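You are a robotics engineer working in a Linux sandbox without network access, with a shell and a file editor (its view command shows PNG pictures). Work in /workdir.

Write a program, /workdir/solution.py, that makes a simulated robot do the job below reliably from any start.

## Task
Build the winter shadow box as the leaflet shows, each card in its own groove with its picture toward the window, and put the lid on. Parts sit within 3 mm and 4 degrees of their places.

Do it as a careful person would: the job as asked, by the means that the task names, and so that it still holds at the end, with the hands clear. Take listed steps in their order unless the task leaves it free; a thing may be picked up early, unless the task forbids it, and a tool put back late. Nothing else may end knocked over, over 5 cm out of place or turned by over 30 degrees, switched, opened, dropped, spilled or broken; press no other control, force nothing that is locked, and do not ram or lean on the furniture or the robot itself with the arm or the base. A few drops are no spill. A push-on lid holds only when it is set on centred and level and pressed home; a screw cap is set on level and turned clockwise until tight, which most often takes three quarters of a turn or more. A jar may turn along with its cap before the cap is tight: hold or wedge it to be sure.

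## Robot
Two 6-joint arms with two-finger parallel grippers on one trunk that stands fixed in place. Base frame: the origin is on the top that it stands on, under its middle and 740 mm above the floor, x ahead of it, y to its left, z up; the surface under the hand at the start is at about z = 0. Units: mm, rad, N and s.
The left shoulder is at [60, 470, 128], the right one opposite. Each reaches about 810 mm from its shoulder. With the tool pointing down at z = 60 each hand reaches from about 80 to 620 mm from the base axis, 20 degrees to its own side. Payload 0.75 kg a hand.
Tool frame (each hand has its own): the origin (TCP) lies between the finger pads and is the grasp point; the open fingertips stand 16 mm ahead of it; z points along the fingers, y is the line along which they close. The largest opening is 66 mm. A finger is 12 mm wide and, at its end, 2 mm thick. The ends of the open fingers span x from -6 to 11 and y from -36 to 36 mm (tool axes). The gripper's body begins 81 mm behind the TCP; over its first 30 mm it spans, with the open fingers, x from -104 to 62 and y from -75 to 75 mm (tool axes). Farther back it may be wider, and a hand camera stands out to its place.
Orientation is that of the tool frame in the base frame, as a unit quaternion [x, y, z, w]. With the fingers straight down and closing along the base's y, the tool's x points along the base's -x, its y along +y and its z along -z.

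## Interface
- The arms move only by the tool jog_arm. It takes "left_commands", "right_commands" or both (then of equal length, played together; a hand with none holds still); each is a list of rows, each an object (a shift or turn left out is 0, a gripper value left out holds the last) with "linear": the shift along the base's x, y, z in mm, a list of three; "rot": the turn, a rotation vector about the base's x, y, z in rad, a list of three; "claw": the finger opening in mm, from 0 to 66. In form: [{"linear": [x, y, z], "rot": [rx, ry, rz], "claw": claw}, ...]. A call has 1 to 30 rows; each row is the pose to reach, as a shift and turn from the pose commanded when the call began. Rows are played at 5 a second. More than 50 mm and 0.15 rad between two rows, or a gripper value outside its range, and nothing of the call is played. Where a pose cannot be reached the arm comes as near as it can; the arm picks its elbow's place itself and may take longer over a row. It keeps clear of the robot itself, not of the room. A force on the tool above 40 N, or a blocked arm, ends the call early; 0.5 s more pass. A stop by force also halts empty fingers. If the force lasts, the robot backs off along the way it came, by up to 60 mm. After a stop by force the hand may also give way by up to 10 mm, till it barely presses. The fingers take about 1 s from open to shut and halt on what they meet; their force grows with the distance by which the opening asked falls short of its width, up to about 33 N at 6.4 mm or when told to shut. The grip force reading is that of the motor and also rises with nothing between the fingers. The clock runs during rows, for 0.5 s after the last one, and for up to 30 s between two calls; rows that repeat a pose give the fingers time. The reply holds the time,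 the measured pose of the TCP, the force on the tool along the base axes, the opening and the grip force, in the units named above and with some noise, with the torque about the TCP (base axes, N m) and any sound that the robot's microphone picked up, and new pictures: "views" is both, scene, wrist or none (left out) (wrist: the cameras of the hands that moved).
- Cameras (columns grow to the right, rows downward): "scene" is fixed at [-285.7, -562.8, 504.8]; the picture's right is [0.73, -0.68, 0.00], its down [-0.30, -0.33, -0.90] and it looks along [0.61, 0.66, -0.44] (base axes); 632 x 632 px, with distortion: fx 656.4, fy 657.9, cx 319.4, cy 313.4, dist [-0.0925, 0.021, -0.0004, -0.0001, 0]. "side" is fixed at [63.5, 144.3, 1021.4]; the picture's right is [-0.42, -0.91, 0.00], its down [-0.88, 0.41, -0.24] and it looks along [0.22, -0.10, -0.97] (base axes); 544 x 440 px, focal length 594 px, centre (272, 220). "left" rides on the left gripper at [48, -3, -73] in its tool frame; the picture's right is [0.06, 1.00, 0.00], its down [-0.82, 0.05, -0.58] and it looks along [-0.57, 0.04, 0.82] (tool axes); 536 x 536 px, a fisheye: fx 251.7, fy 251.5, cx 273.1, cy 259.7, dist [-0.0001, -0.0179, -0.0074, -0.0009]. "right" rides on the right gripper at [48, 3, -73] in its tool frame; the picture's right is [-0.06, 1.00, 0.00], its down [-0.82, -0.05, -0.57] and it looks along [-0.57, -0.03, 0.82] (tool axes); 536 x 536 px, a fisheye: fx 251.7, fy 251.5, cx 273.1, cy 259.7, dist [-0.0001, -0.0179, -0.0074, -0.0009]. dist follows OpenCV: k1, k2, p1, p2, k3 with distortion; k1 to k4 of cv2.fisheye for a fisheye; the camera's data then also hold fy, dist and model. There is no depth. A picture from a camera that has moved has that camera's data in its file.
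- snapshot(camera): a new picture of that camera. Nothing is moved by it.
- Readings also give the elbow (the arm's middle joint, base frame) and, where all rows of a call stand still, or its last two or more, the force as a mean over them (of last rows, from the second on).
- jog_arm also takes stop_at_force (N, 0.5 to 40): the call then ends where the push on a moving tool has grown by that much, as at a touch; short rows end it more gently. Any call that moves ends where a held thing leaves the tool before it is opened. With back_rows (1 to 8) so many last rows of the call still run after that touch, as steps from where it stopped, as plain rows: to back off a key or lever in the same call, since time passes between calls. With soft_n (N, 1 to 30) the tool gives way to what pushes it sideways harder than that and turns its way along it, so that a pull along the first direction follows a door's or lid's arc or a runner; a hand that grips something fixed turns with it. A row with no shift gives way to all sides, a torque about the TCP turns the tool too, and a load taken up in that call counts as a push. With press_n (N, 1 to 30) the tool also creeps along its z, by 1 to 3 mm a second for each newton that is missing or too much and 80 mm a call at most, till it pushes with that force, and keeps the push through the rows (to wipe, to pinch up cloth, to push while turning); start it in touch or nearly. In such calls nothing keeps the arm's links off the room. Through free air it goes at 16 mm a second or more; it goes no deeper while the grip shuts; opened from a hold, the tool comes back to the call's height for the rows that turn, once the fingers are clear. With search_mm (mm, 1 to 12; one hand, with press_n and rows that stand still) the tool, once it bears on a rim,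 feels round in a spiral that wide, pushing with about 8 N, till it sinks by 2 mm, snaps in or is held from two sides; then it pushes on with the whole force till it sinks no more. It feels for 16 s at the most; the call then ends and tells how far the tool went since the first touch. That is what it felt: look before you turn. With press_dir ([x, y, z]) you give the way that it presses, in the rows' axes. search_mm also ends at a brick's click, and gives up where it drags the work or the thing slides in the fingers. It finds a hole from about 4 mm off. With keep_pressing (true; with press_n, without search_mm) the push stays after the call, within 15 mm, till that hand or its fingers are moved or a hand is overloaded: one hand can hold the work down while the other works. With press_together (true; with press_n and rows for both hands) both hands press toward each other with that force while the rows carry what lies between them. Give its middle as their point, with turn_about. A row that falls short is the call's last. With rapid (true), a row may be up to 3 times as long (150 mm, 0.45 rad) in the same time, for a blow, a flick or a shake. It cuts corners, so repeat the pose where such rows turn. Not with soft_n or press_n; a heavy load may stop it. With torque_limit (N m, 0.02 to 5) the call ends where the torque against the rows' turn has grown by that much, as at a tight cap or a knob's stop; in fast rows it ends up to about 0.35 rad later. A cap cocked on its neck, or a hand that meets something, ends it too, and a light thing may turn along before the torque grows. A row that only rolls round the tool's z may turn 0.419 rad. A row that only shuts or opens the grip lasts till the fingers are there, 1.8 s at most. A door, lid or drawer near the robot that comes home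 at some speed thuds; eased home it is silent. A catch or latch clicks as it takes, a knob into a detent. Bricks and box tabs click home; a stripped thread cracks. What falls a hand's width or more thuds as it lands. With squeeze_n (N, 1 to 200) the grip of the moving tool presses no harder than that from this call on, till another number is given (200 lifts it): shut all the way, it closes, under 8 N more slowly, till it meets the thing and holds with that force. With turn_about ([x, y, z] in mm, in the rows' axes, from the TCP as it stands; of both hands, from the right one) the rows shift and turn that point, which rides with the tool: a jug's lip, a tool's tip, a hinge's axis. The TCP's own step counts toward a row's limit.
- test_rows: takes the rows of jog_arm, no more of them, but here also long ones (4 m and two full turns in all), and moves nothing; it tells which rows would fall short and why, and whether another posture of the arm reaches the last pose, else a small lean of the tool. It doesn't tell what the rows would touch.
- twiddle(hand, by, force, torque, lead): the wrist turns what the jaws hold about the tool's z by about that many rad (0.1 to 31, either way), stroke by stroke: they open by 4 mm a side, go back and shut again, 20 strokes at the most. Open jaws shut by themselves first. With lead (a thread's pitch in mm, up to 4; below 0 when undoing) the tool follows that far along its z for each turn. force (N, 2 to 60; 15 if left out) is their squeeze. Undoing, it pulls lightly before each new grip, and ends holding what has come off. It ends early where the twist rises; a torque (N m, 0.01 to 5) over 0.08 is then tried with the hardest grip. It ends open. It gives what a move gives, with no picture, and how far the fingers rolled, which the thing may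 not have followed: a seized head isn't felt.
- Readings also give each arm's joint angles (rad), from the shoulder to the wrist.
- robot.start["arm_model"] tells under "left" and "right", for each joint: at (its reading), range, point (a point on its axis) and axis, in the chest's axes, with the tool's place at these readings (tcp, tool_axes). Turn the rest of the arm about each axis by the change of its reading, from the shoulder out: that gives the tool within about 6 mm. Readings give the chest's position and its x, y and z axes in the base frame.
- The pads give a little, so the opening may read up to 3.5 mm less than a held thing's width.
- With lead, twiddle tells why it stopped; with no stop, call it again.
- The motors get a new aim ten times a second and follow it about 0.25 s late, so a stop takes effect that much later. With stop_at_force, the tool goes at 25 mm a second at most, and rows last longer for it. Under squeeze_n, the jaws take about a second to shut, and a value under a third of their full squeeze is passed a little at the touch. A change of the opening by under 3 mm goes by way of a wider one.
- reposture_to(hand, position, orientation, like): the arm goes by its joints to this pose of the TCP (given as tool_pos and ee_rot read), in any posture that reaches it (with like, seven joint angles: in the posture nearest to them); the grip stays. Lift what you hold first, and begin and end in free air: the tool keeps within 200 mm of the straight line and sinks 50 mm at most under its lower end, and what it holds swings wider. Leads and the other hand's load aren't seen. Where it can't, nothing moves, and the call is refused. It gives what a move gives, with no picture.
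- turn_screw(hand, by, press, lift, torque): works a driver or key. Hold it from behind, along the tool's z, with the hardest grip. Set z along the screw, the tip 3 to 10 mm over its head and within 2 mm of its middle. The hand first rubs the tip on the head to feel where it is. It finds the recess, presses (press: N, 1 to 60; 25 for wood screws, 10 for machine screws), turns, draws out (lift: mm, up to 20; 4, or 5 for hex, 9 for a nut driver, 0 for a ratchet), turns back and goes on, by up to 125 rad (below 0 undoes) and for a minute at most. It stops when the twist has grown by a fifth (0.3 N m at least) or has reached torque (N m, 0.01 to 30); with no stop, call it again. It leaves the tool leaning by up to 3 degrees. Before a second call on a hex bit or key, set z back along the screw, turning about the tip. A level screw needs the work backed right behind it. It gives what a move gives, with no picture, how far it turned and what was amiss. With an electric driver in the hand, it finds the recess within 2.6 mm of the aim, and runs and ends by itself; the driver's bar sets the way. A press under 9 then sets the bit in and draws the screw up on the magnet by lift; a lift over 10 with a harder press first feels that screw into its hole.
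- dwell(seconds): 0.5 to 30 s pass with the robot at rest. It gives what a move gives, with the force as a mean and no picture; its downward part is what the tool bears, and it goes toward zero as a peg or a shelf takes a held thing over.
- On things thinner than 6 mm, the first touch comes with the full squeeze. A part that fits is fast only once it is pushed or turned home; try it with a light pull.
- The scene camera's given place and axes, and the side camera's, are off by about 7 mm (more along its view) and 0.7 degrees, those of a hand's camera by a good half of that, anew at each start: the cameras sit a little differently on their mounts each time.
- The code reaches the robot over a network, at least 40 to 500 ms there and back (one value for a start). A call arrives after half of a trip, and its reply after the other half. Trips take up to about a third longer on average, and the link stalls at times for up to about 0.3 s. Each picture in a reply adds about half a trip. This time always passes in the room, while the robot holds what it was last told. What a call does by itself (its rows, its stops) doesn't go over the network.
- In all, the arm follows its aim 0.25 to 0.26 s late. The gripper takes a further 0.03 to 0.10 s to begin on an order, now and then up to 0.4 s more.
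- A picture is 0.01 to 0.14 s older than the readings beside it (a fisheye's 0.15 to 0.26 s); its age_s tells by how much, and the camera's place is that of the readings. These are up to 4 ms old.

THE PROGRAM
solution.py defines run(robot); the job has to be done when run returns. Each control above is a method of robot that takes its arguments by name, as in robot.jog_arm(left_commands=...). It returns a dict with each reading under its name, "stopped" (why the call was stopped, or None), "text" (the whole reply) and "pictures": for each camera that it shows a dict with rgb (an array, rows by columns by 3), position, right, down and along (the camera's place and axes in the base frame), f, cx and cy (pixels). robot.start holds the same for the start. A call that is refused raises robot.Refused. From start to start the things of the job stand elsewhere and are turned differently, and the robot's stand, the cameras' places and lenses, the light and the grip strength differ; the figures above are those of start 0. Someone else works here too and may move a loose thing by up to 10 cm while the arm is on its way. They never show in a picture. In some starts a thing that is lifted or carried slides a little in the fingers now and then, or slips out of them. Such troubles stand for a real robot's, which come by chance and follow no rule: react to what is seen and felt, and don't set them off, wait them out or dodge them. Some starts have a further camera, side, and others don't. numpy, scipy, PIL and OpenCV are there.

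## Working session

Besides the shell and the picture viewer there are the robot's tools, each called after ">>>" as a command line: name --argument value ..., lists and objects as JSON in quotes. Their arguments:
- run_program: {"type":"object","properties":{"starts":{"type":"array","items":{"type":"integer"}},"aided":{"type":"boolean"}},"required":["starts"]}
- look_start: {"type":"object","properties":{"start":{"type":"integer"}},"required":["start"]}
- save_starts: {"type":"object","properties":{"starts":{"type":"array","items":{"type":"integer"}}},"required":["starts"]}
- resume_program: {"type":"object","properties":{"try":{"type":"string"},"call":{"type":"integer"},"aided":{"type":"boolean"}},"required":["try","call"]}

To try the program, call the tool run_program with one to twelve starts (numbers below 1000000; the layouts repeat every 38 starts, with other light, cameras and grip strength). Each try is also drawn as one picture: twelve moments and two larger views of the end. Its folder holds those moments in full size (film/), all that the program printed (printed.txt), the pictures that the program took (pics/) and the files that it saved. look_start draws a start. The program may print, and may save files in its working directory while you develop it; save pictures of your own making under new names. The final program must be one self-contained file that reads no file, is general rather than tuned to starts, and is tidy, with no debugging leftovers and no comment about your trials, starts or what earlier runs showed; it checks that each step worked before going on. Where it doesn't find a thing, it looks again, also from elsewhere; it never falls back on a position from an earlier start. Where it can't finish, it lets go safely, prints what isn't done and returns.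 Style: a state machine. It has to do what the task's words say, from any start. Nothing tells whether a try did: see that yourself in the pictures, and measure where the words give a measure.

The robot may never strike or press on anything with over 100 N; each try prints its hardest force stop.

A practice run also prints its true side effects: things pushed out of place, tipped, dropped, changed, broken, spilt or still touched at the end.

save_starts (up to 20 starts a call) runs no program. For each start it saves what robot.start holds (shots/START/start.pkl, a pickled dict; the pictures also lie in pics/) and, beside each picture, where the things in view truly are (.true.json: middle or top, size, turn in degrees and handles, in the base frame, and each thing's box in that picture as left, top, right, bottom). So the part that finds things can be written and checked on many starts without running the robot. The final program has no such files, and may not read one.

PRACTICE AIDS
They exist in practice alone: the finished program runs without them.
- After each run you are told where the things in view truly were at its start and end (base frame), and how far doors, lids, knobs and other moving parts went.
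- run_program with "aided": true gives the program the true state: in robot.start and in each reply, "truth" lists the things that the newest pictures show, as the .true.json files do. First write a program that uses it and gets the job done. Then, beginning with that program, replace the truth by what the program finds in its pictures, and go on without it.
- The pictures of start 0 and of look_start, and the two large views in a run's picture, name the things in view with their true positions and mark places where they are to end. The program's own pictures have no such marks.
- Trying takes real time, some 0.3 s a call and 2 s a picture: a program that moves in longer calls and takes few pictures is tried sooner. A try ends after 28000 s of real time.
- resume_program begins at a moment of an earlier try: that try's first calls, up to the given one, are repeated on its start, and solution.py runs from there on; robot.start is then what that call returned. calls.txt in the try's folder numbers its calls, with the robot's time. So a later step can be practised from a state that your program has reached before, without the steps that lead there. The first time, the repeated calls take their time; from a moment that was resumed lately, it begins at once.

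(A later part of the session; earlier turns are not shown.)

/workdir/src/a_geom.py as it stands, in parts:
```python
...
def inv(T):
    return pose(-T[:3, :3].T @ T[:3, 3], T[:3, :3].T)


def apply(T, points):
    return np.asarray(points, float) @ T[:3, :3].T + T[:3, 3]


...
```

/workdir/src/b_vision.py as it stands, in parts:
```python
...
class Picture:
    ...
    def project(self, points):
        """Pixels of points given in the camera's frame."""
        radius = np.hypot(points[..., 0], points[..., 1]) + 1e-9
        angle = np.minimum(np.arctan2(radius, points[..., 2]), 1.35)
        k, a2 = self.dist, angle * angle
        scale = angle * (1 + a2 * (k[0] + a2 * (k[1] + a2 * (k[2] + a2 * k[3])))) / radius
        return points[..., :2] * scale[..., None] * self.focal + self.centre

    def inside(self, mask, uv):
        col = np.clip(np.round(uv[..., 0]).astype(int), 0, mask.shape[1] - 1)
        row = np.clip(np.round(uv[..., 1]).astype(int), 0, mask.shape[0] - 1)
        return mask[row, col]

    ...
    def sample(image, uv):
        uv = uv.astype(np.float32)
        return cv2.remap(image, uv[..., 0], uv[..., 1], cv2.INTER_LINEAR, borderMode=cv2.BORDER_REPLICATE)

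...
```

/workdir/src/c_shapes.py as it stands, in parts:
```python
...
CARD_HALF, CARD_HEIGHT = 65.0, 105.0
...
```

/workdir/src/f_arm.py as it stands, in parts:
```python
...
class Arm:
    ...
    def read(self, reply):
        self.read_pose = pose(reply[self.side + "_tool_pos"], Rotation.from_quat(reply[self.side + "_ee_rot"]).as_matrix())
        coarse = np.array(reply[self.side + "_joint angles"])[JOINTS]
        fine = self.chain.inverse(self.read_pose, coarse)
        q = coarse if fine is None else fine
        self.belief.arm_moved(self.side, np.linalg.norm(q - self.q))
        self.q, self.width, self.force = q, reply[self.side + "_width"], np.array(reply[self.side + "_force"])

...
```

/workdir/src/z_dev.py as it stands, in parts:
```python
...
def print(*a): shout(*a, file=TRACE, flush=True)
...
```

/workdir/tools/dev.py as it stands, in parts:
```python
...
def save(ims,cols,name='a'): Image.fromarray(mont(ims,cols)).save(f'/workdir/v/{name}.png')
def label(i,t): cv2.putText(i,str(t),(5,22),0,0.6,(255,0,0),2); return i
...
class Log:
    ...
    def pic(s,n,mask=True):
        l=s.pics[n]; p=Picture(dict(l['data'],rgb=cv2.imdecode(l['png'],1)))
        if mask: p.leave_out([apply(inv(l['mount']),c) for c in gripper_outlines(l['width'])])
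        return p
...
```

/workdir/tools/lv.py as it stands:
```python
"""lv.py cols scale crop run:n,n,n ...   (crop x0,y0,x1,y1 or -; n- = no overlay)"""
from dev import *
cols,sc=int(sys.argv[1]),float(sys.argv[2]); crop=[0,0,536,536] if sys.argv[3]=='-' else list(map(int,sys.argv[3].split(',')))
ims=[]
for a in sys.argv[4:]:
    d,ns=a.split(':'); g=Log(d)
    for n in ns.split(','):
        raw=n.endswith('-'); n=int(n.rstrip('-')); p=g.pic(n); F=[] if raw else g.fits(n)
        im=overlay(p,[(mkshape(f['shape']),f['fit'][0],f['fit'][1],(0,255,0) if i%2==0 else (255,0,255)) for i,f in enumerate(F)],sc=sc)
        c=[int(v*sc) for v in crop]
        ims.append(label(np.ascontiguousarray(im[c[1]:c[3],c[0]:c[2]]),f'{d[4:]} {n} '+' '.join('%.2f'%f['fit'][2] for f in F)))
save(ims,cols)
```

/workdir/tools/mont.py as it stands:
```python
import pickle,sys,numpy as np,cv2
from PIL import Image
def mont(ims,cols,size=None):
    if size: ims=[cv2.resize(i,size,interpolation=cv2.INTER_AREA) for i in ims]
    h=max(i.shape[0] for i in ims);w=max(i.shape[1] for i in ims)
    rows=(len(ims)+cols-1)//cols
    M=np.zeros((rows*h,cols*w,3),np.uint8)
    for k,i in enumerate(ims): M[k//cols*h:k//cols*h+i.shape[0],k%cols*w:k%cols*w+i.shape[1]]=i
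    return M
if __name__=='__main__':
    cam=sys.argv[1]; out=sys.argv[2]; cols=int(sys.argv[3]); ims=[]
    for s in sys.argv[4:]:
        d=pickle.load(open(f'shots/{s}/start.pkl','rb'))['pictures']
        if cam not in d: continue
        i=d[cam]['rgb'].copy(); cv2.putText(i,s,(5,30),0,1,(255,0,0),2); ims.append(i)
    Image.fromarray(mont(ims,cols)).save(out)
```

>>> run_program --starts '[2]' --aided true

```text
start 2: the program ran to its end; ended at 673 s after 384 calls; force stops 2, the hardest at 40 N; side effects: sb arch is still touched; picture: runs/015_start2/film.png
truly, at the start (base frame, mm): shadow box case middle [254.0, 87.0, 67.0], turned -87.0 degrees; foil card middle [375.0, 285.0, 61.0], turned -120.0 degrees; sky card middle [263.0, -87.0, 61.0], turned -90.0 degrees; mountain card middle [271.0, 346.0, 61.0], turned -120.0 degrees; forest card middle [343.0, -87.0, 61.0], turned -90.0 degrees; village card middle [340.0, 306.0, 61.0], turned -120.0 degrees; snowman card middle [224.0, -87.0, 61.0], turned -90.0 degrees; tree card middle [304.0, -87.0, 61.0], turned -90.0 degrees; arch card middle [306.0, 326.0, 61.0], turned -120.0 degrees; shadow box lid middle [350.0, -259.0, 17.0], turned -8.0 degrees; slotted rack middle [282.0, -87.0, 10.0], turned -90.0 degrees; slotted rack middle [325.0, 315.0, 10.0], turned -120.0 degrees; leaflet middle [555.0, 26.0, 131.0], turned -93.0 degrees; lock bar middle [337.0, -374.0, 10.0], turned -90.0 degrees; letter u block middle [222.0, -381.0, 12.0], turned -93.0 degrees; letter e block middle [376.0, -442.0, 12.0], turned -87.0 degrees
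truly, at the end (base frame, mm): shadow box case middle [281.0, 133.0, 67.0], turned 89.0 degrees; foil card middle [243.0, 133.0, 75.0], turned 89.0 degrees; sky card middle [254.0, 133.0, 75.0], turned 89.0 degrees; mountain card middle [265.0, 133.0, 75.0], turned 89.0 degrees; forest card middle [276.0, 133.0, 75.0], turned 89.0 degrees; village card middle [287.0, 133.0, 75.0], turned 89.0 degrees; snowman card middle [298.0, 133.0, 75.0], turned 89.0 degrees; tree card middle [309.0, 133.0, 75.0], turned 89.0 degrees; arch card middle [243.0, 157.0, 224.0], turned -90.0 degrees; shadow box lid middle [350.0, -259.0, 17.0], turned -8.0 degrees; slotted rack middle [283.0, -87.0, 10.0], turned -90.0 degrees; slotted rack middle [320.0, 318.0, 10.0], turned -121.0 degrees; letter i block middle [220.0, -504.0, 12.0], turned -90.0 degrees; letter e block middle [301.0, -500.0, 12.0], turned -92.0 degrees; letter r block middle [222.0, -443.0, 12.0], turned -97.0 degrees; spacing block middle [297.0, -443.0, 9.0], turned -95.0 degrees
^^^^^^^^^^^^^^^^^
cv2.error: OpenCV(4.12.0) /io/opencv/modules/imgproc/src/imgwarp.cpp:1703: error: (-215:Assertion failed) !_map1.empty() in function 'remap'


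cards 7 aims 20 HO 0 setbacks ['stopped in row 8 (left hand): the force on the tool passed it', 'the case is not where it was', 'the arch card does not go into its groove', 'stopped in row 7 (left hand): the force on the tool passed it']
cpu 25 pics 92 moves 288
```

```bash
cd /workdir; cut -c1-170 runs/015_start2/trace.txt | awk 'NR>16' | head -230
```

```text
== choose 0
== sort_cards 0
  pic14 l rack 0.76 miss [-0.8   1.62  0.15 -0.09 -0.23  0.01] sur 2 at [327.4 322.1  -1.1] -119.2 [-1.9 -2.2 -1.7 -5.2]
  pic15 l rack 0.90 miss [-0.73  0.07 -0.14 -0.18 -0.04 -0.03] sur 0 at [292.7 -79.8   0.4] -89.1 [3.5 0.2 0.7 0.2]
  cards [2 7 4 0 5 1 6 3] [0.05 0.07 0.02 0.08 0.01 0.01 0.01 0.03]
== choose 0
== pick_card 0
   foil [('left', 1, 0, 32, 9)]
  pic16 l rack 0.73 miss [-2.13  1.2   0.02  0.26 -0.72  0.06] sur 5 at [328.2 323.6  -1.1] -119.1 [-1.5 -2.2 -4.1 -1.9]
  pic17 l rack 0.72 miss [ 0.16  0.27  0.24 -0.12 -0.13 -0.15] sur 2 at [328.2 323.1  -1.1] -119.2 [-2.8 -2.3 -1.9 -2.6]
  width 1.2 [-0.07 -0.67 -0.   -0.18 -0.07  0.18]
== carry_card 0
== aim_card 0
  hand [-0.5   3.   -1.45] worth 86 unmoved 86
  pic18 l case 0.68 miss [-0.55 -0.39  0.78 -0.04  0.34  0.1 ] sur 2 at [262.1  93.4  -0.9] -85.9 
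  pic19 l case 0.60 miss [-0.   -0.17  0.09 -0.01  0.05  0.04] sur 0 at [262.1  93.4  -0.9] -85.9 
  aimed True [ 0.85 -0.2  -0.02 -0.07 -0.13 -0.19]
== insert_card 0
  lowered 92 [ 0.23  0.31 -0.11  0.2   0.05  0.21] [  9.5 -16.9   7.7]
  lowered 70 [ 0.13  0.11  0.11 -0.07  0.03  0.11] [  9.4 -15.6   6.1]
  lowered 40 [-0.24  0.   -0.88  0.09 -0.04  0.23] [  8.5 -14.7   4.6]
  lowered 14.0 [-0.56 -0.03  1.38 -0.03  0.16 -0.09] [ 1.3 -3.6  4.2]
== check_card 0
  pic20 l case 0.70 miss [-0.35 -0.88  0.03  0.07  0.08 -0.06] sur 2 at [261.5  93.4  -0.8] -86.0 
== choose 1
== pick_card 1
   sky [('left', -1, 10, 25, 9)]
  pic21 l rack 0.77 miss [ 0.28  0.96  0.01 -0.4  -0.07 -0.04] sur 1 at [293.  -80.3   0.3] -89.1 [5.2 2.3 0.2 0.1]
  pic22 l rack 0.71 miss [-0.08  0.75  0.07 -0.28 -0.05  0.03] sur 1 at [293.1 -80.2   0.4] -89.1 [3.1 2.3 0.3 0.3]
  width 1.2 [ 0.18  0.4  -0.8   0.06  0.16 -0.15]
== carry_card 1
== aim_card 1
  hand [ 0.5 -5.  -0.7] worth 111 unmoved 86
  pic23 l case 0.78 miss [ 0.25  0.07 -0.12 -0.09 -0.11  0.1 ] sur 1 at [261.7  93.4  -0.8] -85.9 
  pic24 l case 0.75 miss [ 0.11  0.18  0.08 -0.06 -0.05  0.06] sur 1 at [261.7  93.3  -0.9] -86.0 
  aimed True [ 0.77 -0.09 -0.32 -0.12 -0.19 -0.19]
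== insert_card 1
  lowered 92 [ 0.88 -0.51  2.07 -0.27 -0.23  0.14] [-5.9  8.2 -6. ]
  lowered 70 [ 0.26 -0.11 -0.08  0.15 -0.09  0.07] [ 0.7 -0.3  5.9]
  lowered 40 [-0.08 -0.92 -0.3  -0.12  0.15 -0.04] [ 1.2 -2.3  5.7]
  lowered 5 [-0.49 -0.65 -0.31  0.02  0.08  0.15] [ 2.8 -1.  11.9]
== check_card 1
  pic25 l case 0.69 miss [ 0.46  0.86  0.29 -0.06  0.06 -0.45] sur 7 at [262.3  93.5  -0.9] -86.0 
== choose 2
== pick_card 2
   mountain [('left', 1, 0, 32, 9)]
  pic26 l rack 0.81 miss [-0.8  -1.33 -0.4  -0.38 -0.28 -0.19] sur 8 at [328.  322.5  -1.2] -119.4 [ 0.4 -5.1  0.5  0. ]
  pic27 l rack 0.81 miss [-0.09 -0.23  0.01 -0.02 -0.01 -0.17] sur 2 at [327.9 322.4  -1.2] -119.4 [ 0.5 -5.1 -2.   0. ]
  width 1.2 [0.22 0.47 1.81 0.09 0.05 0.11]
== carry_card 2
== aim_card 2
  hand [ 0.    1.   -0.25] worth 97 unmoved 98
  pic28 l case 0.74 miss [ 0.32  0.45  0.02  0.11  0.04 -0.44] sur 4 at [262.   93.3  -0.8] -86.1 
  pic29 l case 0.71 miss [ 0.09  0.09 -0.07  0.   -0.02 -0.09] sur 0 at [262.1  93.3  -0.8] -86.1 
  aimed True [-0.65  0.   -0.29  0.1   0.2   0.02]
== insert_card 2
  lowered 92 [ 0.28  0.54  0.38  0.01 -0.01  0.08] [  9.  -16.    7.2]
  lowered 70 [-0.08  0.51 -0.57 -0.03 -0.11  0.04] [  8.5 -15.5   5. ]
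  lowered 40 [-0.92 -0.28 -0.71 -0.18  0.03  0.05] [  7.9 -14.1   4.1]
  lowered 5 [-0.48  0.4   0.02  0.03  0.06 -0.01] [ 1.8 -3.   4. ]
== check_card 2
  pic30 l case 0.71 miss [ 0.26  0.06 -0.06  0.03 -0.05 -0.27] sur 2 at [262.1  93.3  -0.8] -86.1 
== choose 3
== pick_card 3
   forest [('right', 1, 20, 20, 9)]
  pic31 r rack 0.61 miss [  7.69 -17.68  -1.67   0.31   0.71  -0.06] sur 9 at [279.5 -85.4  -0.3] -90.5 [2.9 0.  4.2 7.6]
  pic32 r rack 0.64 miss [-0.83 -0.73  0.4   0.39 -0.49  0.  ] sur 7 at [277.8 -86.3   0. ] -90.7 [3.5 0.  3.  2.2]
  width 1.2 [ 0.19  0.97  0.42  0.18 -0.17  0.02]
== carry_card 3
== aim_card 3
  hand [ 0.   -7.   -0.15] worth 116 unmoved 107
  pic33 r case 0.78 miss [-0.22 -2.45 -1.51  0.4  -0.19 -0.29] sur 7 at [250.4  87.   -0.9] -87.9 
  pic34 r case 0.77 miss [ 0.04 -0.03  0.18  0.14 -0.18 -0.04] sur 2 at [250.3  86.9  -0.9] -88.0 
  aimed True [ 0.51  0.26 -0.29 -0.79 -0.14 -0.07]
== insert_card 3
  lowered 92 [ 1.99 -0.03 -2.31 -0.08 -0.55 -0.14] [ -6.7 -15.6  -8.4]
  lowered 70 [ 1.48 -0.81 -3.2  -0.6  -0.46 -0.29] [ 8.5 20.2  6. ]
  lowered 40 [ 0.96 -0.93 -4.91 -0.24 -0.45 -0.09] [0.7 0.7 7.1]
  lowered 5 [ 0.79 -1.21 -2.12 -0.02 -0.16 -0.18] [2.3 0.6 5.5]
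== check_card 3
  pic35 r case 0.65 miss [ 1.68  0.29 -0.93  0.22 -0.32  0.03] sur 6 at [252.   87.4  -0.9] -87.7 
== choose 4
== pick_card 4
   village [('left', 1, 0, 32, 9)]
  pic36 l rack 0.76 miss [-0.04 -2.1   0.13  0.04 -0.19 -0.24] sur 7 at [324.1 315.5  -1.4] -121.0 [ 0.  -4.4  0.8  0. ]
  pic37 l rack 0.81 miss [-0.29 -0.56  0.91 -0.18 -0.02 -0.03] sur 7 at [324.  315.6  -1.2] -121.0 [ 0.  -4.2  0.6  0. ]
  width 1.2 [ 0.38  0.2   0.28  0.17 -0.01 -0.3 ]
== carry_card 4
== aim_card 4
  hand [1.  3.  1.7] worth 94 unmoved 79
  pic38 l case 0.80 miss [ 0.76  0.26 -0.36  0.04  0.02 -0.01] sur 1 at [251.8  87.1  -0.9] -87.7 
  pic39 l case 0.79 miss [ 0.55  0.31 -0.03  0.04  0.    0.01] sur 2 at [251.9  87.   -0.9] -87.7 
  aimed True [ 0.14 -0.13  0.36  0.25  0.08  0.06]
== insert_card 4
  lowered 92 [-0.32 -0.6  -1.78  0.08  0.12  0.1 ] [  7.5 -15.5   6.1]
  lowered 70 [-1.15  0.21 -2.59 -0.02  0.44  0.07] [  7.  -15.3   6.1]
  lowered 40 [-1.33 -1.11 -3.73 -0.12  0.18  0.03] [  6.5 -13.4   4.4]
  lowered 5 [-1.33 -0.32  0.13  0.14 -0.2   0.06] [ 0.8 -2.4  5.3]
== check_card 4
  pic40 l case 0.72 miss [ 1.16 -0.12  0.14 -0.02 -0.04  0.08] sur 3 at [251.6  86.8  -0.9] -87.7 
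== choose 5
== pick_card 5
   snowman [('left', -1, 0, 32, 9)]
  pic41 l rack 0.81 miss [ 0.02 -0.69 -0.04 -0.1   0.12 -0.01] sur 1 at [277.9 -87.    0.9] -90.7 [3.6 0.  3.  0. ]
  pic42 l rack 0.86 miss [-0.5  -0.52  0.05  0.01 -0.03  0.01] sur 1 at [277.8 -86.9   0.9] -90.7 [3.6 0.  1.1 0. ]
  width 1.2 [-0.08  0.95 -1.7  -0.11  0.26 -0.05]
== carry_card 5
== aim_card 5
  hand [0.  0.  0.1] worth 101 unmoved 101
  pic43 l case 0.76 miss [ 1.06  0.45  0.21  0.41 -0.01  0.1 ] sur 5 at [251.5  86.8  -0.8] -87.7 
  pic44 l case 0.73 miss [ 0.11 -0.28 -0.13  0.14  0.14 -0.09] sur 2 at [251.5  86.8  -0.8] -87.7 
  aimed True [-0.03 -0.11  1.3  -0.06 -0.25  0.08]
== insert_card 5
  lowered 92 [-0.17 -0.18  0.59 -0.12 -0.22  0.28] [-5.5  9.2 -6.2]
  lowered 70 [-0.65  0.46  1.1  -0.07  0.11  0.11] [ 2.1 -2.7  5.8]
  lowered 40 [-0.5   0.15 -0.69 -0.09  0.14  0.15] [ 1.9 -1.7  4.7]
  lowered 5 [-0.05 -0.12  1.18 -0.23 -0.31  0.29] [-0.2 -0.2  2.4]
== check_card 5
  pic45 l case 0.63 miss [0.51 0.23 0.16 0.1  0.04 0.02] sur 1 at [251.4  86.6  -0.8] -87.7 
== choose 6
== pick_card 6
   tree [('right', 1, 10, 25, 9)]
  pic46 r rack 0.79 miss [ 1.08 -0.08 -1.23  0.23  0.44  0.02] sur 5 at [278.  -86.7   0.7] -90.6 [0.  0.  3.5 0. ]
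  pic47 r rack 0.75 miss [ 0.54  0.23 -0.31  0.06  0.36 -0.12] sur 3 at [278.1 -86.7   0.6] -90.6 [0.  0.  3.5 0. ]
  width 1.2 [-1.14  0.67  2.96  0.24  0.24 -0.15]
== carry_card 6
== aim_card 6
  hand [ 0.    0.   -0.25] worth 118 unmoved 118
  pic48 r case 0.75 miss [-0.05 -0.67 -0.49  0.07 -0.18 -0.12] sur 2 at [251.6  86.7  -1. ] -87.7 
  pic49 r case 0.69 miss [-0.14 -0.12 -0.33  0.06 -0.1  -0.04] sur 1 at [251.6  86.7  -1. ] -87.7 
  aimed True [-0.39 -0.04  0.58  0.2   0.13 -0.05]
== insert_card 6
  lowered 92 [ 0.96 -1.1  -2.02 -0.02 -0.32  0.24] [ -6.5 -22.8  -8. ]
  lowered 70 [-0.32  0.51  0.44  0.14  0.1  -0.07] [ 7.1 22.8  7.6]
  lowered 40 [-0.77  0.61  1.55  0.23  0.17 -0.21] [ 7.2 21.   5.8]
  lowered 5 [-1.02  0.09  1.71 -0.09  0.2  -0.15] [2.6 6.1 5.2]
== check_card 6
  pic50 r case 0.68 miss [-0.21  0.39 -1.68  0.24 -0.21 -0.46] sur 13 at [251.4  86.4  -1.1] -87.8 
== choose 7
== pick_card 7
   arch [('left', 1, 0, 32, 9)]
  pic51 l rack 0.81 miss [ 0.66 -1.69 -0.61 -0.02  0.22 -0.11] sur 6 at [323.4 315.5  -1.6] -121.1 [ 0. -5.  0.  0.]
  pic52 l rack 0.79 miss [ 0.11 -0.2  -0.38  0.01  0.12 -0.03] sur 1 at [323.4 315.5  -1.6] -121.1 [ 0.  -5.3  0.   0. ]
  width 1.3 [-0.23 -0.03  0.91  0.03  0.17 -0.01]
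== carry_card 7
== aim_card 7
  hand [-1.   -5.    5.05] worth 83 unmoved 68
  pic53 l case 0.80 miss [-0.22 -0.09  0.1   0.04 -0.05 -0.44] sur 4 at [251.4  86.4  -1. ] -87.9 
  pic54 l case 0.79 miss [-0.06 -0.1  -0.3   0.08  0.01 -0.16] sur 1 at [251.4  86.5  -1. ] -87.9 
  aimed True [ 0.06 -0.15 -0.15  0.02  0.21  0.1 ]
== insert_card 7
  lowered 92 [ 0.01  0.68 -5.05 -0.1   0.59  0.02] [  5.9 -17.9  10.2]
== aim_card 7
  hand [ 3.5 -3.  -0.2] worth 76 unmoved 31
  pic56 l case 0.80 miss [-0.38 -0.32 -0.15  0.07  0.11 -0.32] sur 3 at [251.4  86.6  -1. ] -87.9 
  pic57 l case 0.80 miss [-0.21  0.32 -0.02  0.15 -0.04 -0.24] sur 3 at [251.4  86.7  -1. ] -88.0 
  aimed True [-0.13 -0.28  1.19  0.13 -0.2  -0.02]
== insert_card 7
  lowered 92 [-3.03  0.06 -7.56 -0.27  1.15  0.23] [  5.4 -17.1  11.9]
== aim_card 7
  hand [ 4.5 -8.  -5.4] worth 85 unmoved 61
  pic59 l case 0.80 miss [-0.15 -0.29 -0.19  0.12 -0.01 -0.29] sur 2 at [251.4  86.7  -1. ] -88.0 
  pic60 l case 0.80 miss [ 0.3  -0.21 -0.23 -0.   -0.11 -0.16] sur 1 at [251.4  86.7  -1. ] -88.0 
  aimed True [-0.69  0.06 -1.1  -0.01  0.28  0.04]
== insert_card 7
  lowered 92 [-1.47  0.2  -7.07 -0.24  0.68  0.05] [  6.  -15.1  10.5]
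== aim_card 7
  hand [ 3.   -8.   -5.15] worth 108 unmoved 44
  pic62 l case 0.79 miss [-0.08  0.05 -0.35 -0.   -0.03 -0.26] sur 2 at [251.4  86.7  -1. ] -88.1 
  pic63 l case 0.88 miss [ 0.01 -0.25 -0.1  -0.01  0.01 -0.1 ] sur 0 at [251.4  86.7  -1. ] -88.1 
  aimed True [-0.67 -0.19 -1.05 -0.17  0.15 -0.19]
== insert_card 7
  lowered 92 [-1.75  0.2  -3.64 -0.05  0.67  0.24] [  5.9 -14.5   9.2]
  lowered 70 [-10.7   -0.58  -7.8   -0.59   2.11  -0.  ] [  4.7 -17.7  21.1]
setback: stopped in row 8 (left hand): the force on the tool passed its limit at 40 N (the readings are from after the stop); the commanded pose is now the measured one
== recover 7
== choose 7
== carry_card 7
== aim_card 7
  hand [-0.5 -4.   9.4] worth 50 unmoved 35
  pic64 l case 0.82 miss [-3.06 -4.88 -0.14  0.   -0.03 -4.  ] sur 1 at [246.4  89.6  -1.1] -92.1 
  pic65 l case 0.79 miss [ 0.21  0.43 -0.06  0.06  0.04 -0.07] sur 0 at [246.8  89.4  -1.1] -92.1 
  aimed True [ 0.1  -0.28 -1.26 -0.26  0.24 -0.13]
== insert_card 7
  lowered 92 [ 0.41 -0.51 -1.58 -0.04  0.19 -0.07] [  5.3 -12.2   4.6]
  lowered 70 [-1.61  0.81 -1.36 -0.03  0.28  0.19] [ 2.4 -8.6  9. ]
  lowered 40 [-3.88  0.15 -4.24 -0.16  0.92  0.22] [  3.4 -13.4  10.7]
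  lowered 14.0 [-19.47  -1.03 -19.7   -1.22   4.23   0.61] [  4.1 -25.6  28.5]
== aim_card 7
  hand [-2.5  7.  -5.8] worth 60 unmoved 48
  pic67 l case 0.79 miss [-6.62 -7.05 -0.36  0.02  0.06 -4.95] sur 1 at [240.   96.4  -1.4] -97.1 
  pic68 l case 0.83 miss [ 0.4   0.41  0.06 -0.18 -0.01 -0.06] sur 1 at [240.   96.2  -1.4] -97.1 
  aimed True [ 0.55  0.34 -1.03  0.14 -0.1   0.13]
== insert_card 7
  lowered 92 [-0.92 -0.25 -2.15  0.03  0.26  0.1 ] [  4.8 -12.8   4.7]
  lowered 70 [-2.45 -0.06 -5.96 -0.4   0.91 -0.07] [  4.1 -14.9   6.2]
  lowered 40 [-1.16  1.1  -2.51 -0.28  0.82  0.18] [ 0.3 -6.   6.9]
  lowered 14.0 [-10.55  -1.09 -16.38  -1.04   2.54   0.5 ] [  0.6 -13.1  24.7]
== aim_card 7
  hand [-5.  9.  5.] worth -12 unmoved -26
setback: the case is not where it was
== recover 7
== choose 7
== find 7
  pic75 l case 0.69 miss [-0.45 -0.62  0.34  0.26 -0.19  0.  ] sur 0 at [280.1 133.9  -0.4] -91.0 
  pic76 l case 0.74 miss [ 0.37 -0.07 -0.78  0.74 -0.03 -0.11] sur 8 at [280.4 133.9  -0.7] -91.1 
== choose 7
== carry_card 7
== aim_card 7
  hand [ 5.   -2.   -9.75] worth 87 unmoved 24
  pic77 l case 0.81 miss [-0.03  0.34 -0.22  0.01 -0.24 -0.04] sur 1 at [280.5 133.7  -0.6] -91.2 
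  pic78 l case 0.86 miss [ 0.27 -0.21 -0.03 -0.01  0.01  0.  ] sur 0 at [280.5 133.6  -0.6] -91.2 
  aimed True [ 0.13 -0.49  0.2   0.49  0.33  0.04]
== insert_card 7
  lowered 92 [-1.36 -1.91 -4.16 -0.19  0.63  0.06] [  7.  -11.4   5. ]
  lowered 70 [ -4.3   -4.11 -17.73  -1.53   2.14  -0.03] [ 3.1 -5.5 35.1]
setback: the arch card does not go into its groove
== recover 7
== choose 7
== carry_card 7
== aim_card 7
  hand [ 2.   -1.   -4.45] worth 79 unmoved 57
  pic80 l case 0.82 miss [ 0.36  0.13 -0.2  -0.04 -0.11 -0.09] sur 0 at [280.5 133.4  -0.6] -91.2 
  pic81 l case 0.86 miss [-0.2   0.17 -0.46 -0.03  0.05  0.14] sur 1 at [280.5 133.5  -0.8] -91.1 
  aimed True [-0.74  0.09 -0.42  0.41 -0.01  0.01]
== insert_card 7
  lowered 92 [-1.62 -1.56 -3.75 -0.22  0.61 -0.31] [  6.1 -10.5   4.6]
setback: stopped in row 7 (left hand): the force on the tool passed its limit at 40 N (the readings are from after the stop); the commanded pose is now the measured one
== recover 7
== choose 7
```

View /workdir/runs/015_start2/film.png

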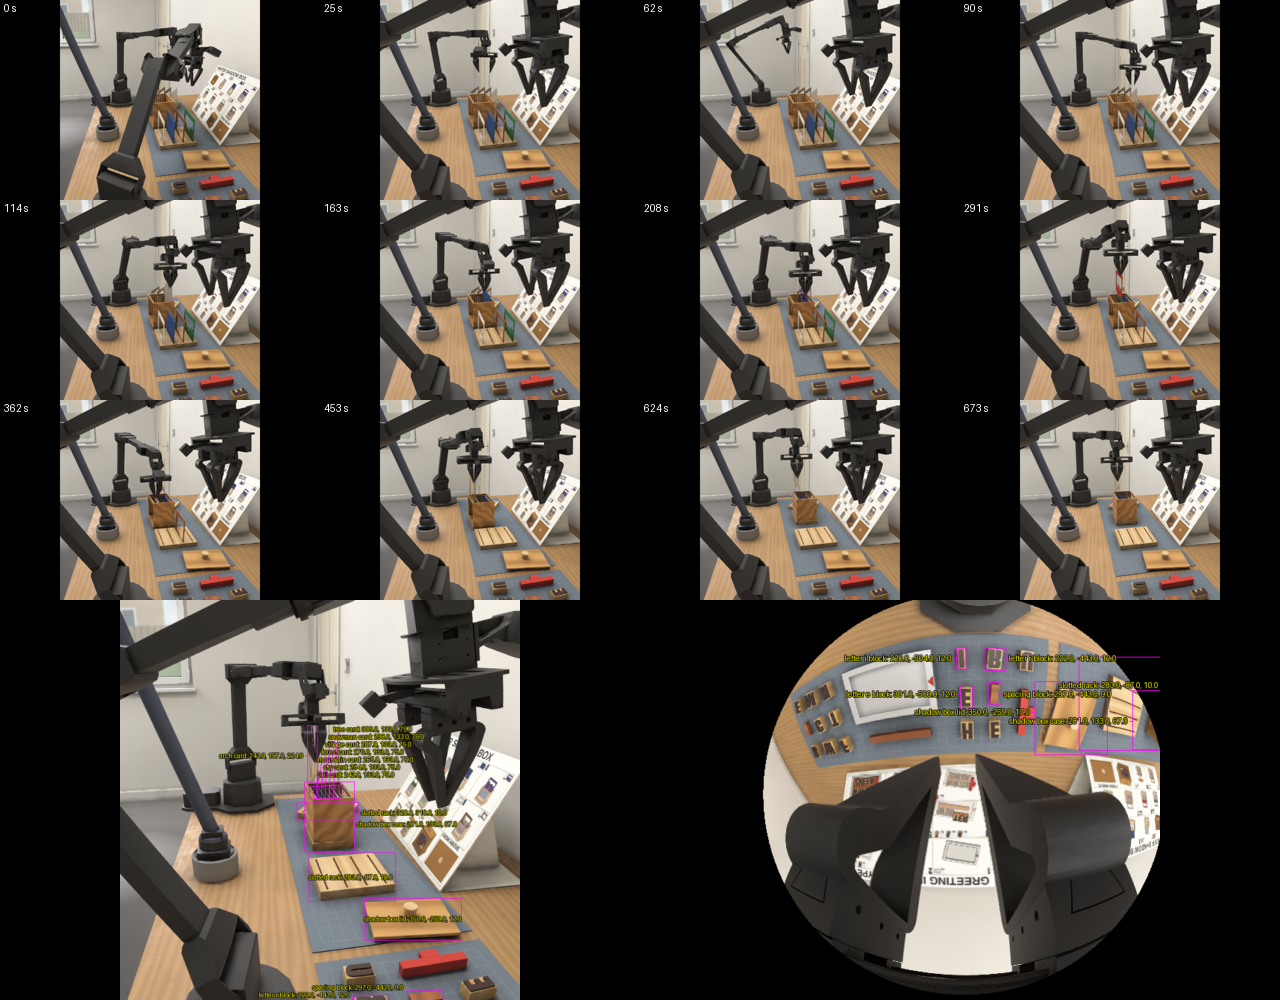

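```bash
cd /workdir/tools; python3 lv.py 4 0.75 - 015_start2:53-,55-,58-,64-,66-,67-,69-,70-,71-,72-,75,76; python3 - <<'E'
from dev import *
g=Log('015_start2')
for n in range(50,78):
    l=g.pics[n]; tr={t['name']:t for t in (l['truth'] or [])}
    f=lambda k:(tr[k]['centre'],tr[k]['yaw'],tr[k]['tilt']) if k in tr else None
    print(n,round(l['t']),f('shadow box case'),f('arch card'),l['width'])
E
```

```text
50 424 ([254.0, 86.0, 67.0], -88.0, 0) ([303.0, 328.0, 61.0], -121.0, 3) 18.4
51 434 ([254.0, 86.0, 67.0], -88.0, 0) ([303.0, 328.0, 61.0], -121.0, 3) 18.4
52 437 ([254.0, 86.0, 67.0], -88.0, 0) ([303.0, 328.0, 61.0], -121.0, 3) 18.4
53 449 ([254.0, 86.0, 67.0], -88.0, 0) ([213.0, 80.0, 208.0], -87.0, 4) 1.2
54 451 ([254.0, 86.0, 67.0], -88.0, 0) ([216.0, 87.0, 192.0], -88.0, 9) 1.2
55 458 ([254.0, 91.0, 71.0], -88.0, 4) ([214.0, 92.0, 173.0], -87.0, 13) 1.2
56 461 ([254.0, 86.0, 67.0], -88.0, 0) ([215.0, 91.0, 203.0], -87.0, 16) 1.2
57 464 ([254.0, 86.0, 67.0], -88.0, 0) ([215.0, 97.0, 194.0], -87.0, 16) 1.2
58 475 ([254.0, 87.0, 68.0], -88.0, 1) ([215.0, 95.0, 174.0], -88.0, 14) 1.2
59 478 ([254.0, 86.0, 67.0], -88.0, 0) ([215.0, 96.0, 202.0], -87.0, 18) 1.2
60 481 ([254.0, 86.0, 67.0], -88.0, 0) ([216.0, 99.0, 185.0], -88.0, 12) 1.2
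61 485 ([253.0, 92.0, 72.0], -88.0, 4) ([215.0, 104.0, 170.0], -87.0, 19) 1.2
62 488 ([254.0, 86.0, 67.0], -88.0, 0) ([215.0, 105.0, 199.0], -87.0, 23) 1.2
63 491 ([254.0, 86.0, 67.0], -88.0, 0) ([214.0, 106.0, 182.0], -87.0, 18) 1.2
64 512 ([249.0, 89.0, 67.0], -92.0, 0) ([216.0, 102.0, 258.0], -87.0, 56) 1.2
65 515 ([249.0, 89.0, 67.0], -92.0, 0) ([211.0, 123.0, 223.0], -91.0, 59) 1.2
66 528 ([246.0, 93.0, 72.0], -94.0, 4) ([209.0, 113.0, 141.0], -89.0, 69) 1.1
67 533 ([242.0, 95.0, 67.0], -97.0, 0) ([211.0, 118.0, 243.0], -91.0, 77) 1.2
68 536 ([242.0, 95.0, 67.0], -97.0, 0) ([209.0, 129.0, 237.0], -97.0, 71) 1.2
69 551 ([241.0, 101.0, 73.0], -98.0, 5) ([208.0, 126.0, 144.0], -94.0, 70) 1.2
70 556 ([231.0, 110.0, 164.0], -97.0, 9) ([207.0, 126.0, 244.0], -99.0, 76) 1.1
71 562 ([297.0, 76.0, 246.0], 180.0, 11) ([315.0, 100.0, 326.0], 174.0, 73) 1.2
72 567 ([266.0, 122.0, 243.0], 89.0, 11) ([292.0, 100.0, 323.0], 90.0, 71) 1.2
73 570 ([281.0, 133.0, 67.0], 89.0, 0) ([286.0, 285.0, 338.0], 88.0, 73) 1.2
74 575 ([281.0, 133.0, 67.0], 89.0, 0) ([265.0, -25.0, 346.0], 50.0, 84) 1.2
75 579 ([281.0, 133.0, 67.0], 89.0, 0) ([179.0, 125.0, 340.0], 89.0, 74) 1.2
76 583 ([281.0, 133.0, 67.0], 89.0, 0) ([286.0, 56.0, 320.0], 89.0, 73) 1.2
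77 590 ([281.0, 133.0, 67.0], 89.0, 0) ([242.0, 149.0, 286.0], -86.0, 76) 1.2
```

View /workdir/v/a.png

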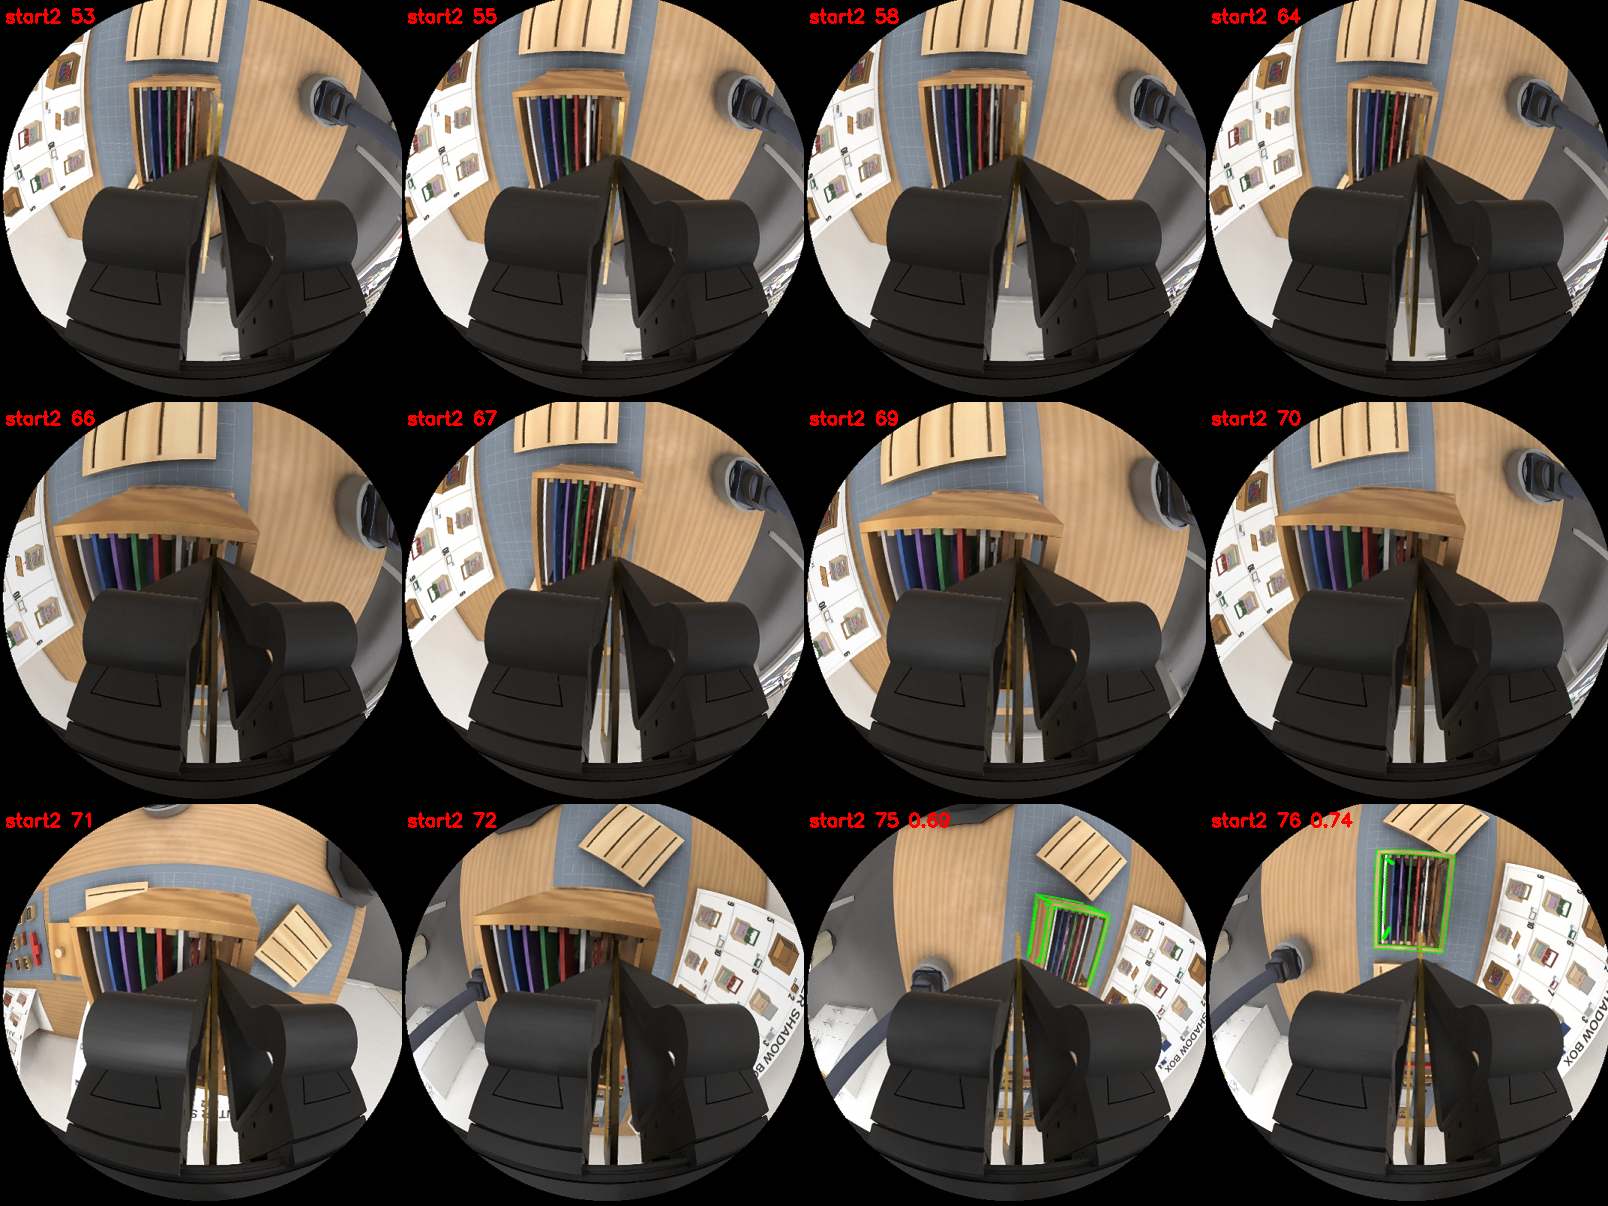

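```bash
cd /workdir/tools; cat > fc.py <<'E'
def far_corner(pic, mount, held, end):
    """For each of CORNER_SHIFTS, how well the picture shows the top edge of a held card ending there."""
    eye = mount[:3, 3]
    near, far = apply(held, [(end * CARD_HALF, 0, CARD_HEIGHT), (-end * CARD_HALF, 0, CARD_HEIGHT)])
    pixel = 1 / pic.focal[0]
    def bearing(point): return np.arctan2(eye[0] - point[..., 0], point[..., 2] - eye[2])
    line = np.linspace(near, far + 1.5 * (far - near), 200)
    angles = bearing(far) + pixel * CORNER_SHIFTS
    points = np.column_stack([np.interp(angles, bearing(line), line[:, k]) for k in range(3)])
    reach = np.linalg.norm(points - eye, axis=1)[:, None]
    uv = np.array([pic.project(apply(inv(mount), points + s * (1 + 2.2 * pixel * reach) * Y)) for s in (0, -1, 1)])
    middle, left, right = pic.sample(pic.log, uv)
    def size(colour): return np.sqrt(0.35 * colour.mean(-1) ** 2 + 3 * colour.var(-1))
    behind, bleed = (left + right) / 2, 2 * ndtr(-1 / (1.15 * pixel * reach))
    free = pic.inside(pic.free, uv[0])
    weight = (free * np.exp(-np.arange(len(angles)) / 10))[:, None] + 1e-9
    colour = ((middle - bleed * behind) / (1 - bleed) * weight).sum(0) / weight.sum()
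    unlike = size(middle - (1 - bleed) * colour - bleed * behind)
    contrast = np.minimum(size(middle - behind), np.maximum(size(middle - left), size(middle - right)))
    return np.cumsum(np.clip((np.minimum(contrast, 0.16) - unlike) / 0.05, -1, 1) * free), uv
CORNER_SHIFTS=np.arange(-40,26)
E
cat > fct.py <<'E'
from dev import *
exec(open('fc.py').read())
ims=[]
for d in sys.argv[1:]:
    d,ns=d.split(':'); g=Log(d); lo,hi=map(int,ns.split('-'))
    for n in range(lo,hi+1):
        l=g.pics.get(n)
        if l is None or l.get('load') is None: continue
        p=g.pic(n); H=l['load']; e=np.sign(H[0,0]); s,uv=far_corner(p,l['mount'],H,e); b=s.argmax()
        pl=CORNER_SHIFTS[s>s.max()-3]
        print(n,CORNER_SHIFTS[b],'%.0f'%s.max(),(pl.min(),pl.max()),end=' | ')
        c=np.round(uv[0,40]).astype(int); im=cv2.resize(p.rgb[c[1]-50:c[1]+35,c[0]-18:c[0]+18],None,fx=3,fy=3,interpolation=cv2.INTER_CUBIC)
        y=int((uv[0,b,1]-c[1]+50.5)*3); cv2.line(im,(0,y),(25,y),(0,255,0),1); cv2.line(im,(85,151),(108,151),(255,0,255),1)
        ims.append(label(im,n))
save(ims,14)
E
python3 fct.py 015_start2:16-60 009_start1:16-80 | sed 's/np.int64//g'
```

```text
18 -1 40 ((-4), (1)) | 19 -1 40 ((-4), (1)) | 23 -22 1 ((-40), (25)) | 24 -8 31 ((-10), (-5)) | 28 -1 40 ((-3), (1)) | 29 -1 40 ((-3), (1)) | 33 -40 0 ((-40), (25)) | 34 -40 0 ((-40), (25)) | 38 -9 32 ((-12), (-7)) | 39 -1 40 ((-4), (1)) | 43 -1 40 ((-3), (2)) | 44 0 40 ((-3), (2)) | 48 -1 39 ((-4), (2)) | 49 0 39 ((-3), (2)) | 53 -4 37 ((-7), (-2)) | 54 0 41 ((-2), (2)) | 55 1 38 ((-4), (10)) | 56 -2 33 ((-9), (2)) | 57 -7 31 ((-13), (0)) | 58 0 31 ((-10), (5)) | 59 -6 29 ((-14), (0)) | 60 -2 37 ((-6), (0)) | 18 0 41 ((-3), (2)) | 19 0 41 ((-2), (2)) | 20 4 41 ((-2), (9)) | 21 0 40 ((-3), (14)) | 22 -1 40 ((-3), (2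)) | 26 -1 39 ((-4), (1)) | 27 -2 38 ((-5), (0)) | 28 -2 39 ((-5), (0)) | 29 -2 39 ((-4), (1)) | 30 -4 34 ((-8), (-1)) | 34 -2 39 ((-5), (1)) | 35 0 41 ((-2), (2)) | 36 -1 40 ((-3), (2)) | 37 0 40 ((-3), (2)) | 38 0 41 ((-3), (3)) | 42 -3 38 ((-5), (0)) | 43 -1 39 ((-4), (1)) | 44 -2 38 ((-5), (0)) | 45 -2 39 ((-5), (0)) | 46 -2 38 ((-5), (0)) | 50 -1 40 ((-3), (2)) | 51 0 41 ((-2), (3)) | 52 0 41 ((-2), (3)) | 53 0 41 ((-2), (2)) | 54 -1 40 ((-4), (2)) | 58 0 41 ((-3), (2)) | 59 -1 39 ((-4), (2)) | 60 -2 39 ((-5), (1)) | 61 -2 39 ((-5), (1)) | 62 -1 40 ((-4), (1)) | 66 -4 13 ((-10), (1)) | 67 -2 39 ((-4), (0)) | 68 -2 39 ((-5), (1)) | 69 -2 39 ((-5), (1)) | 70 -4 37 ((-6), (-2)) | 
```

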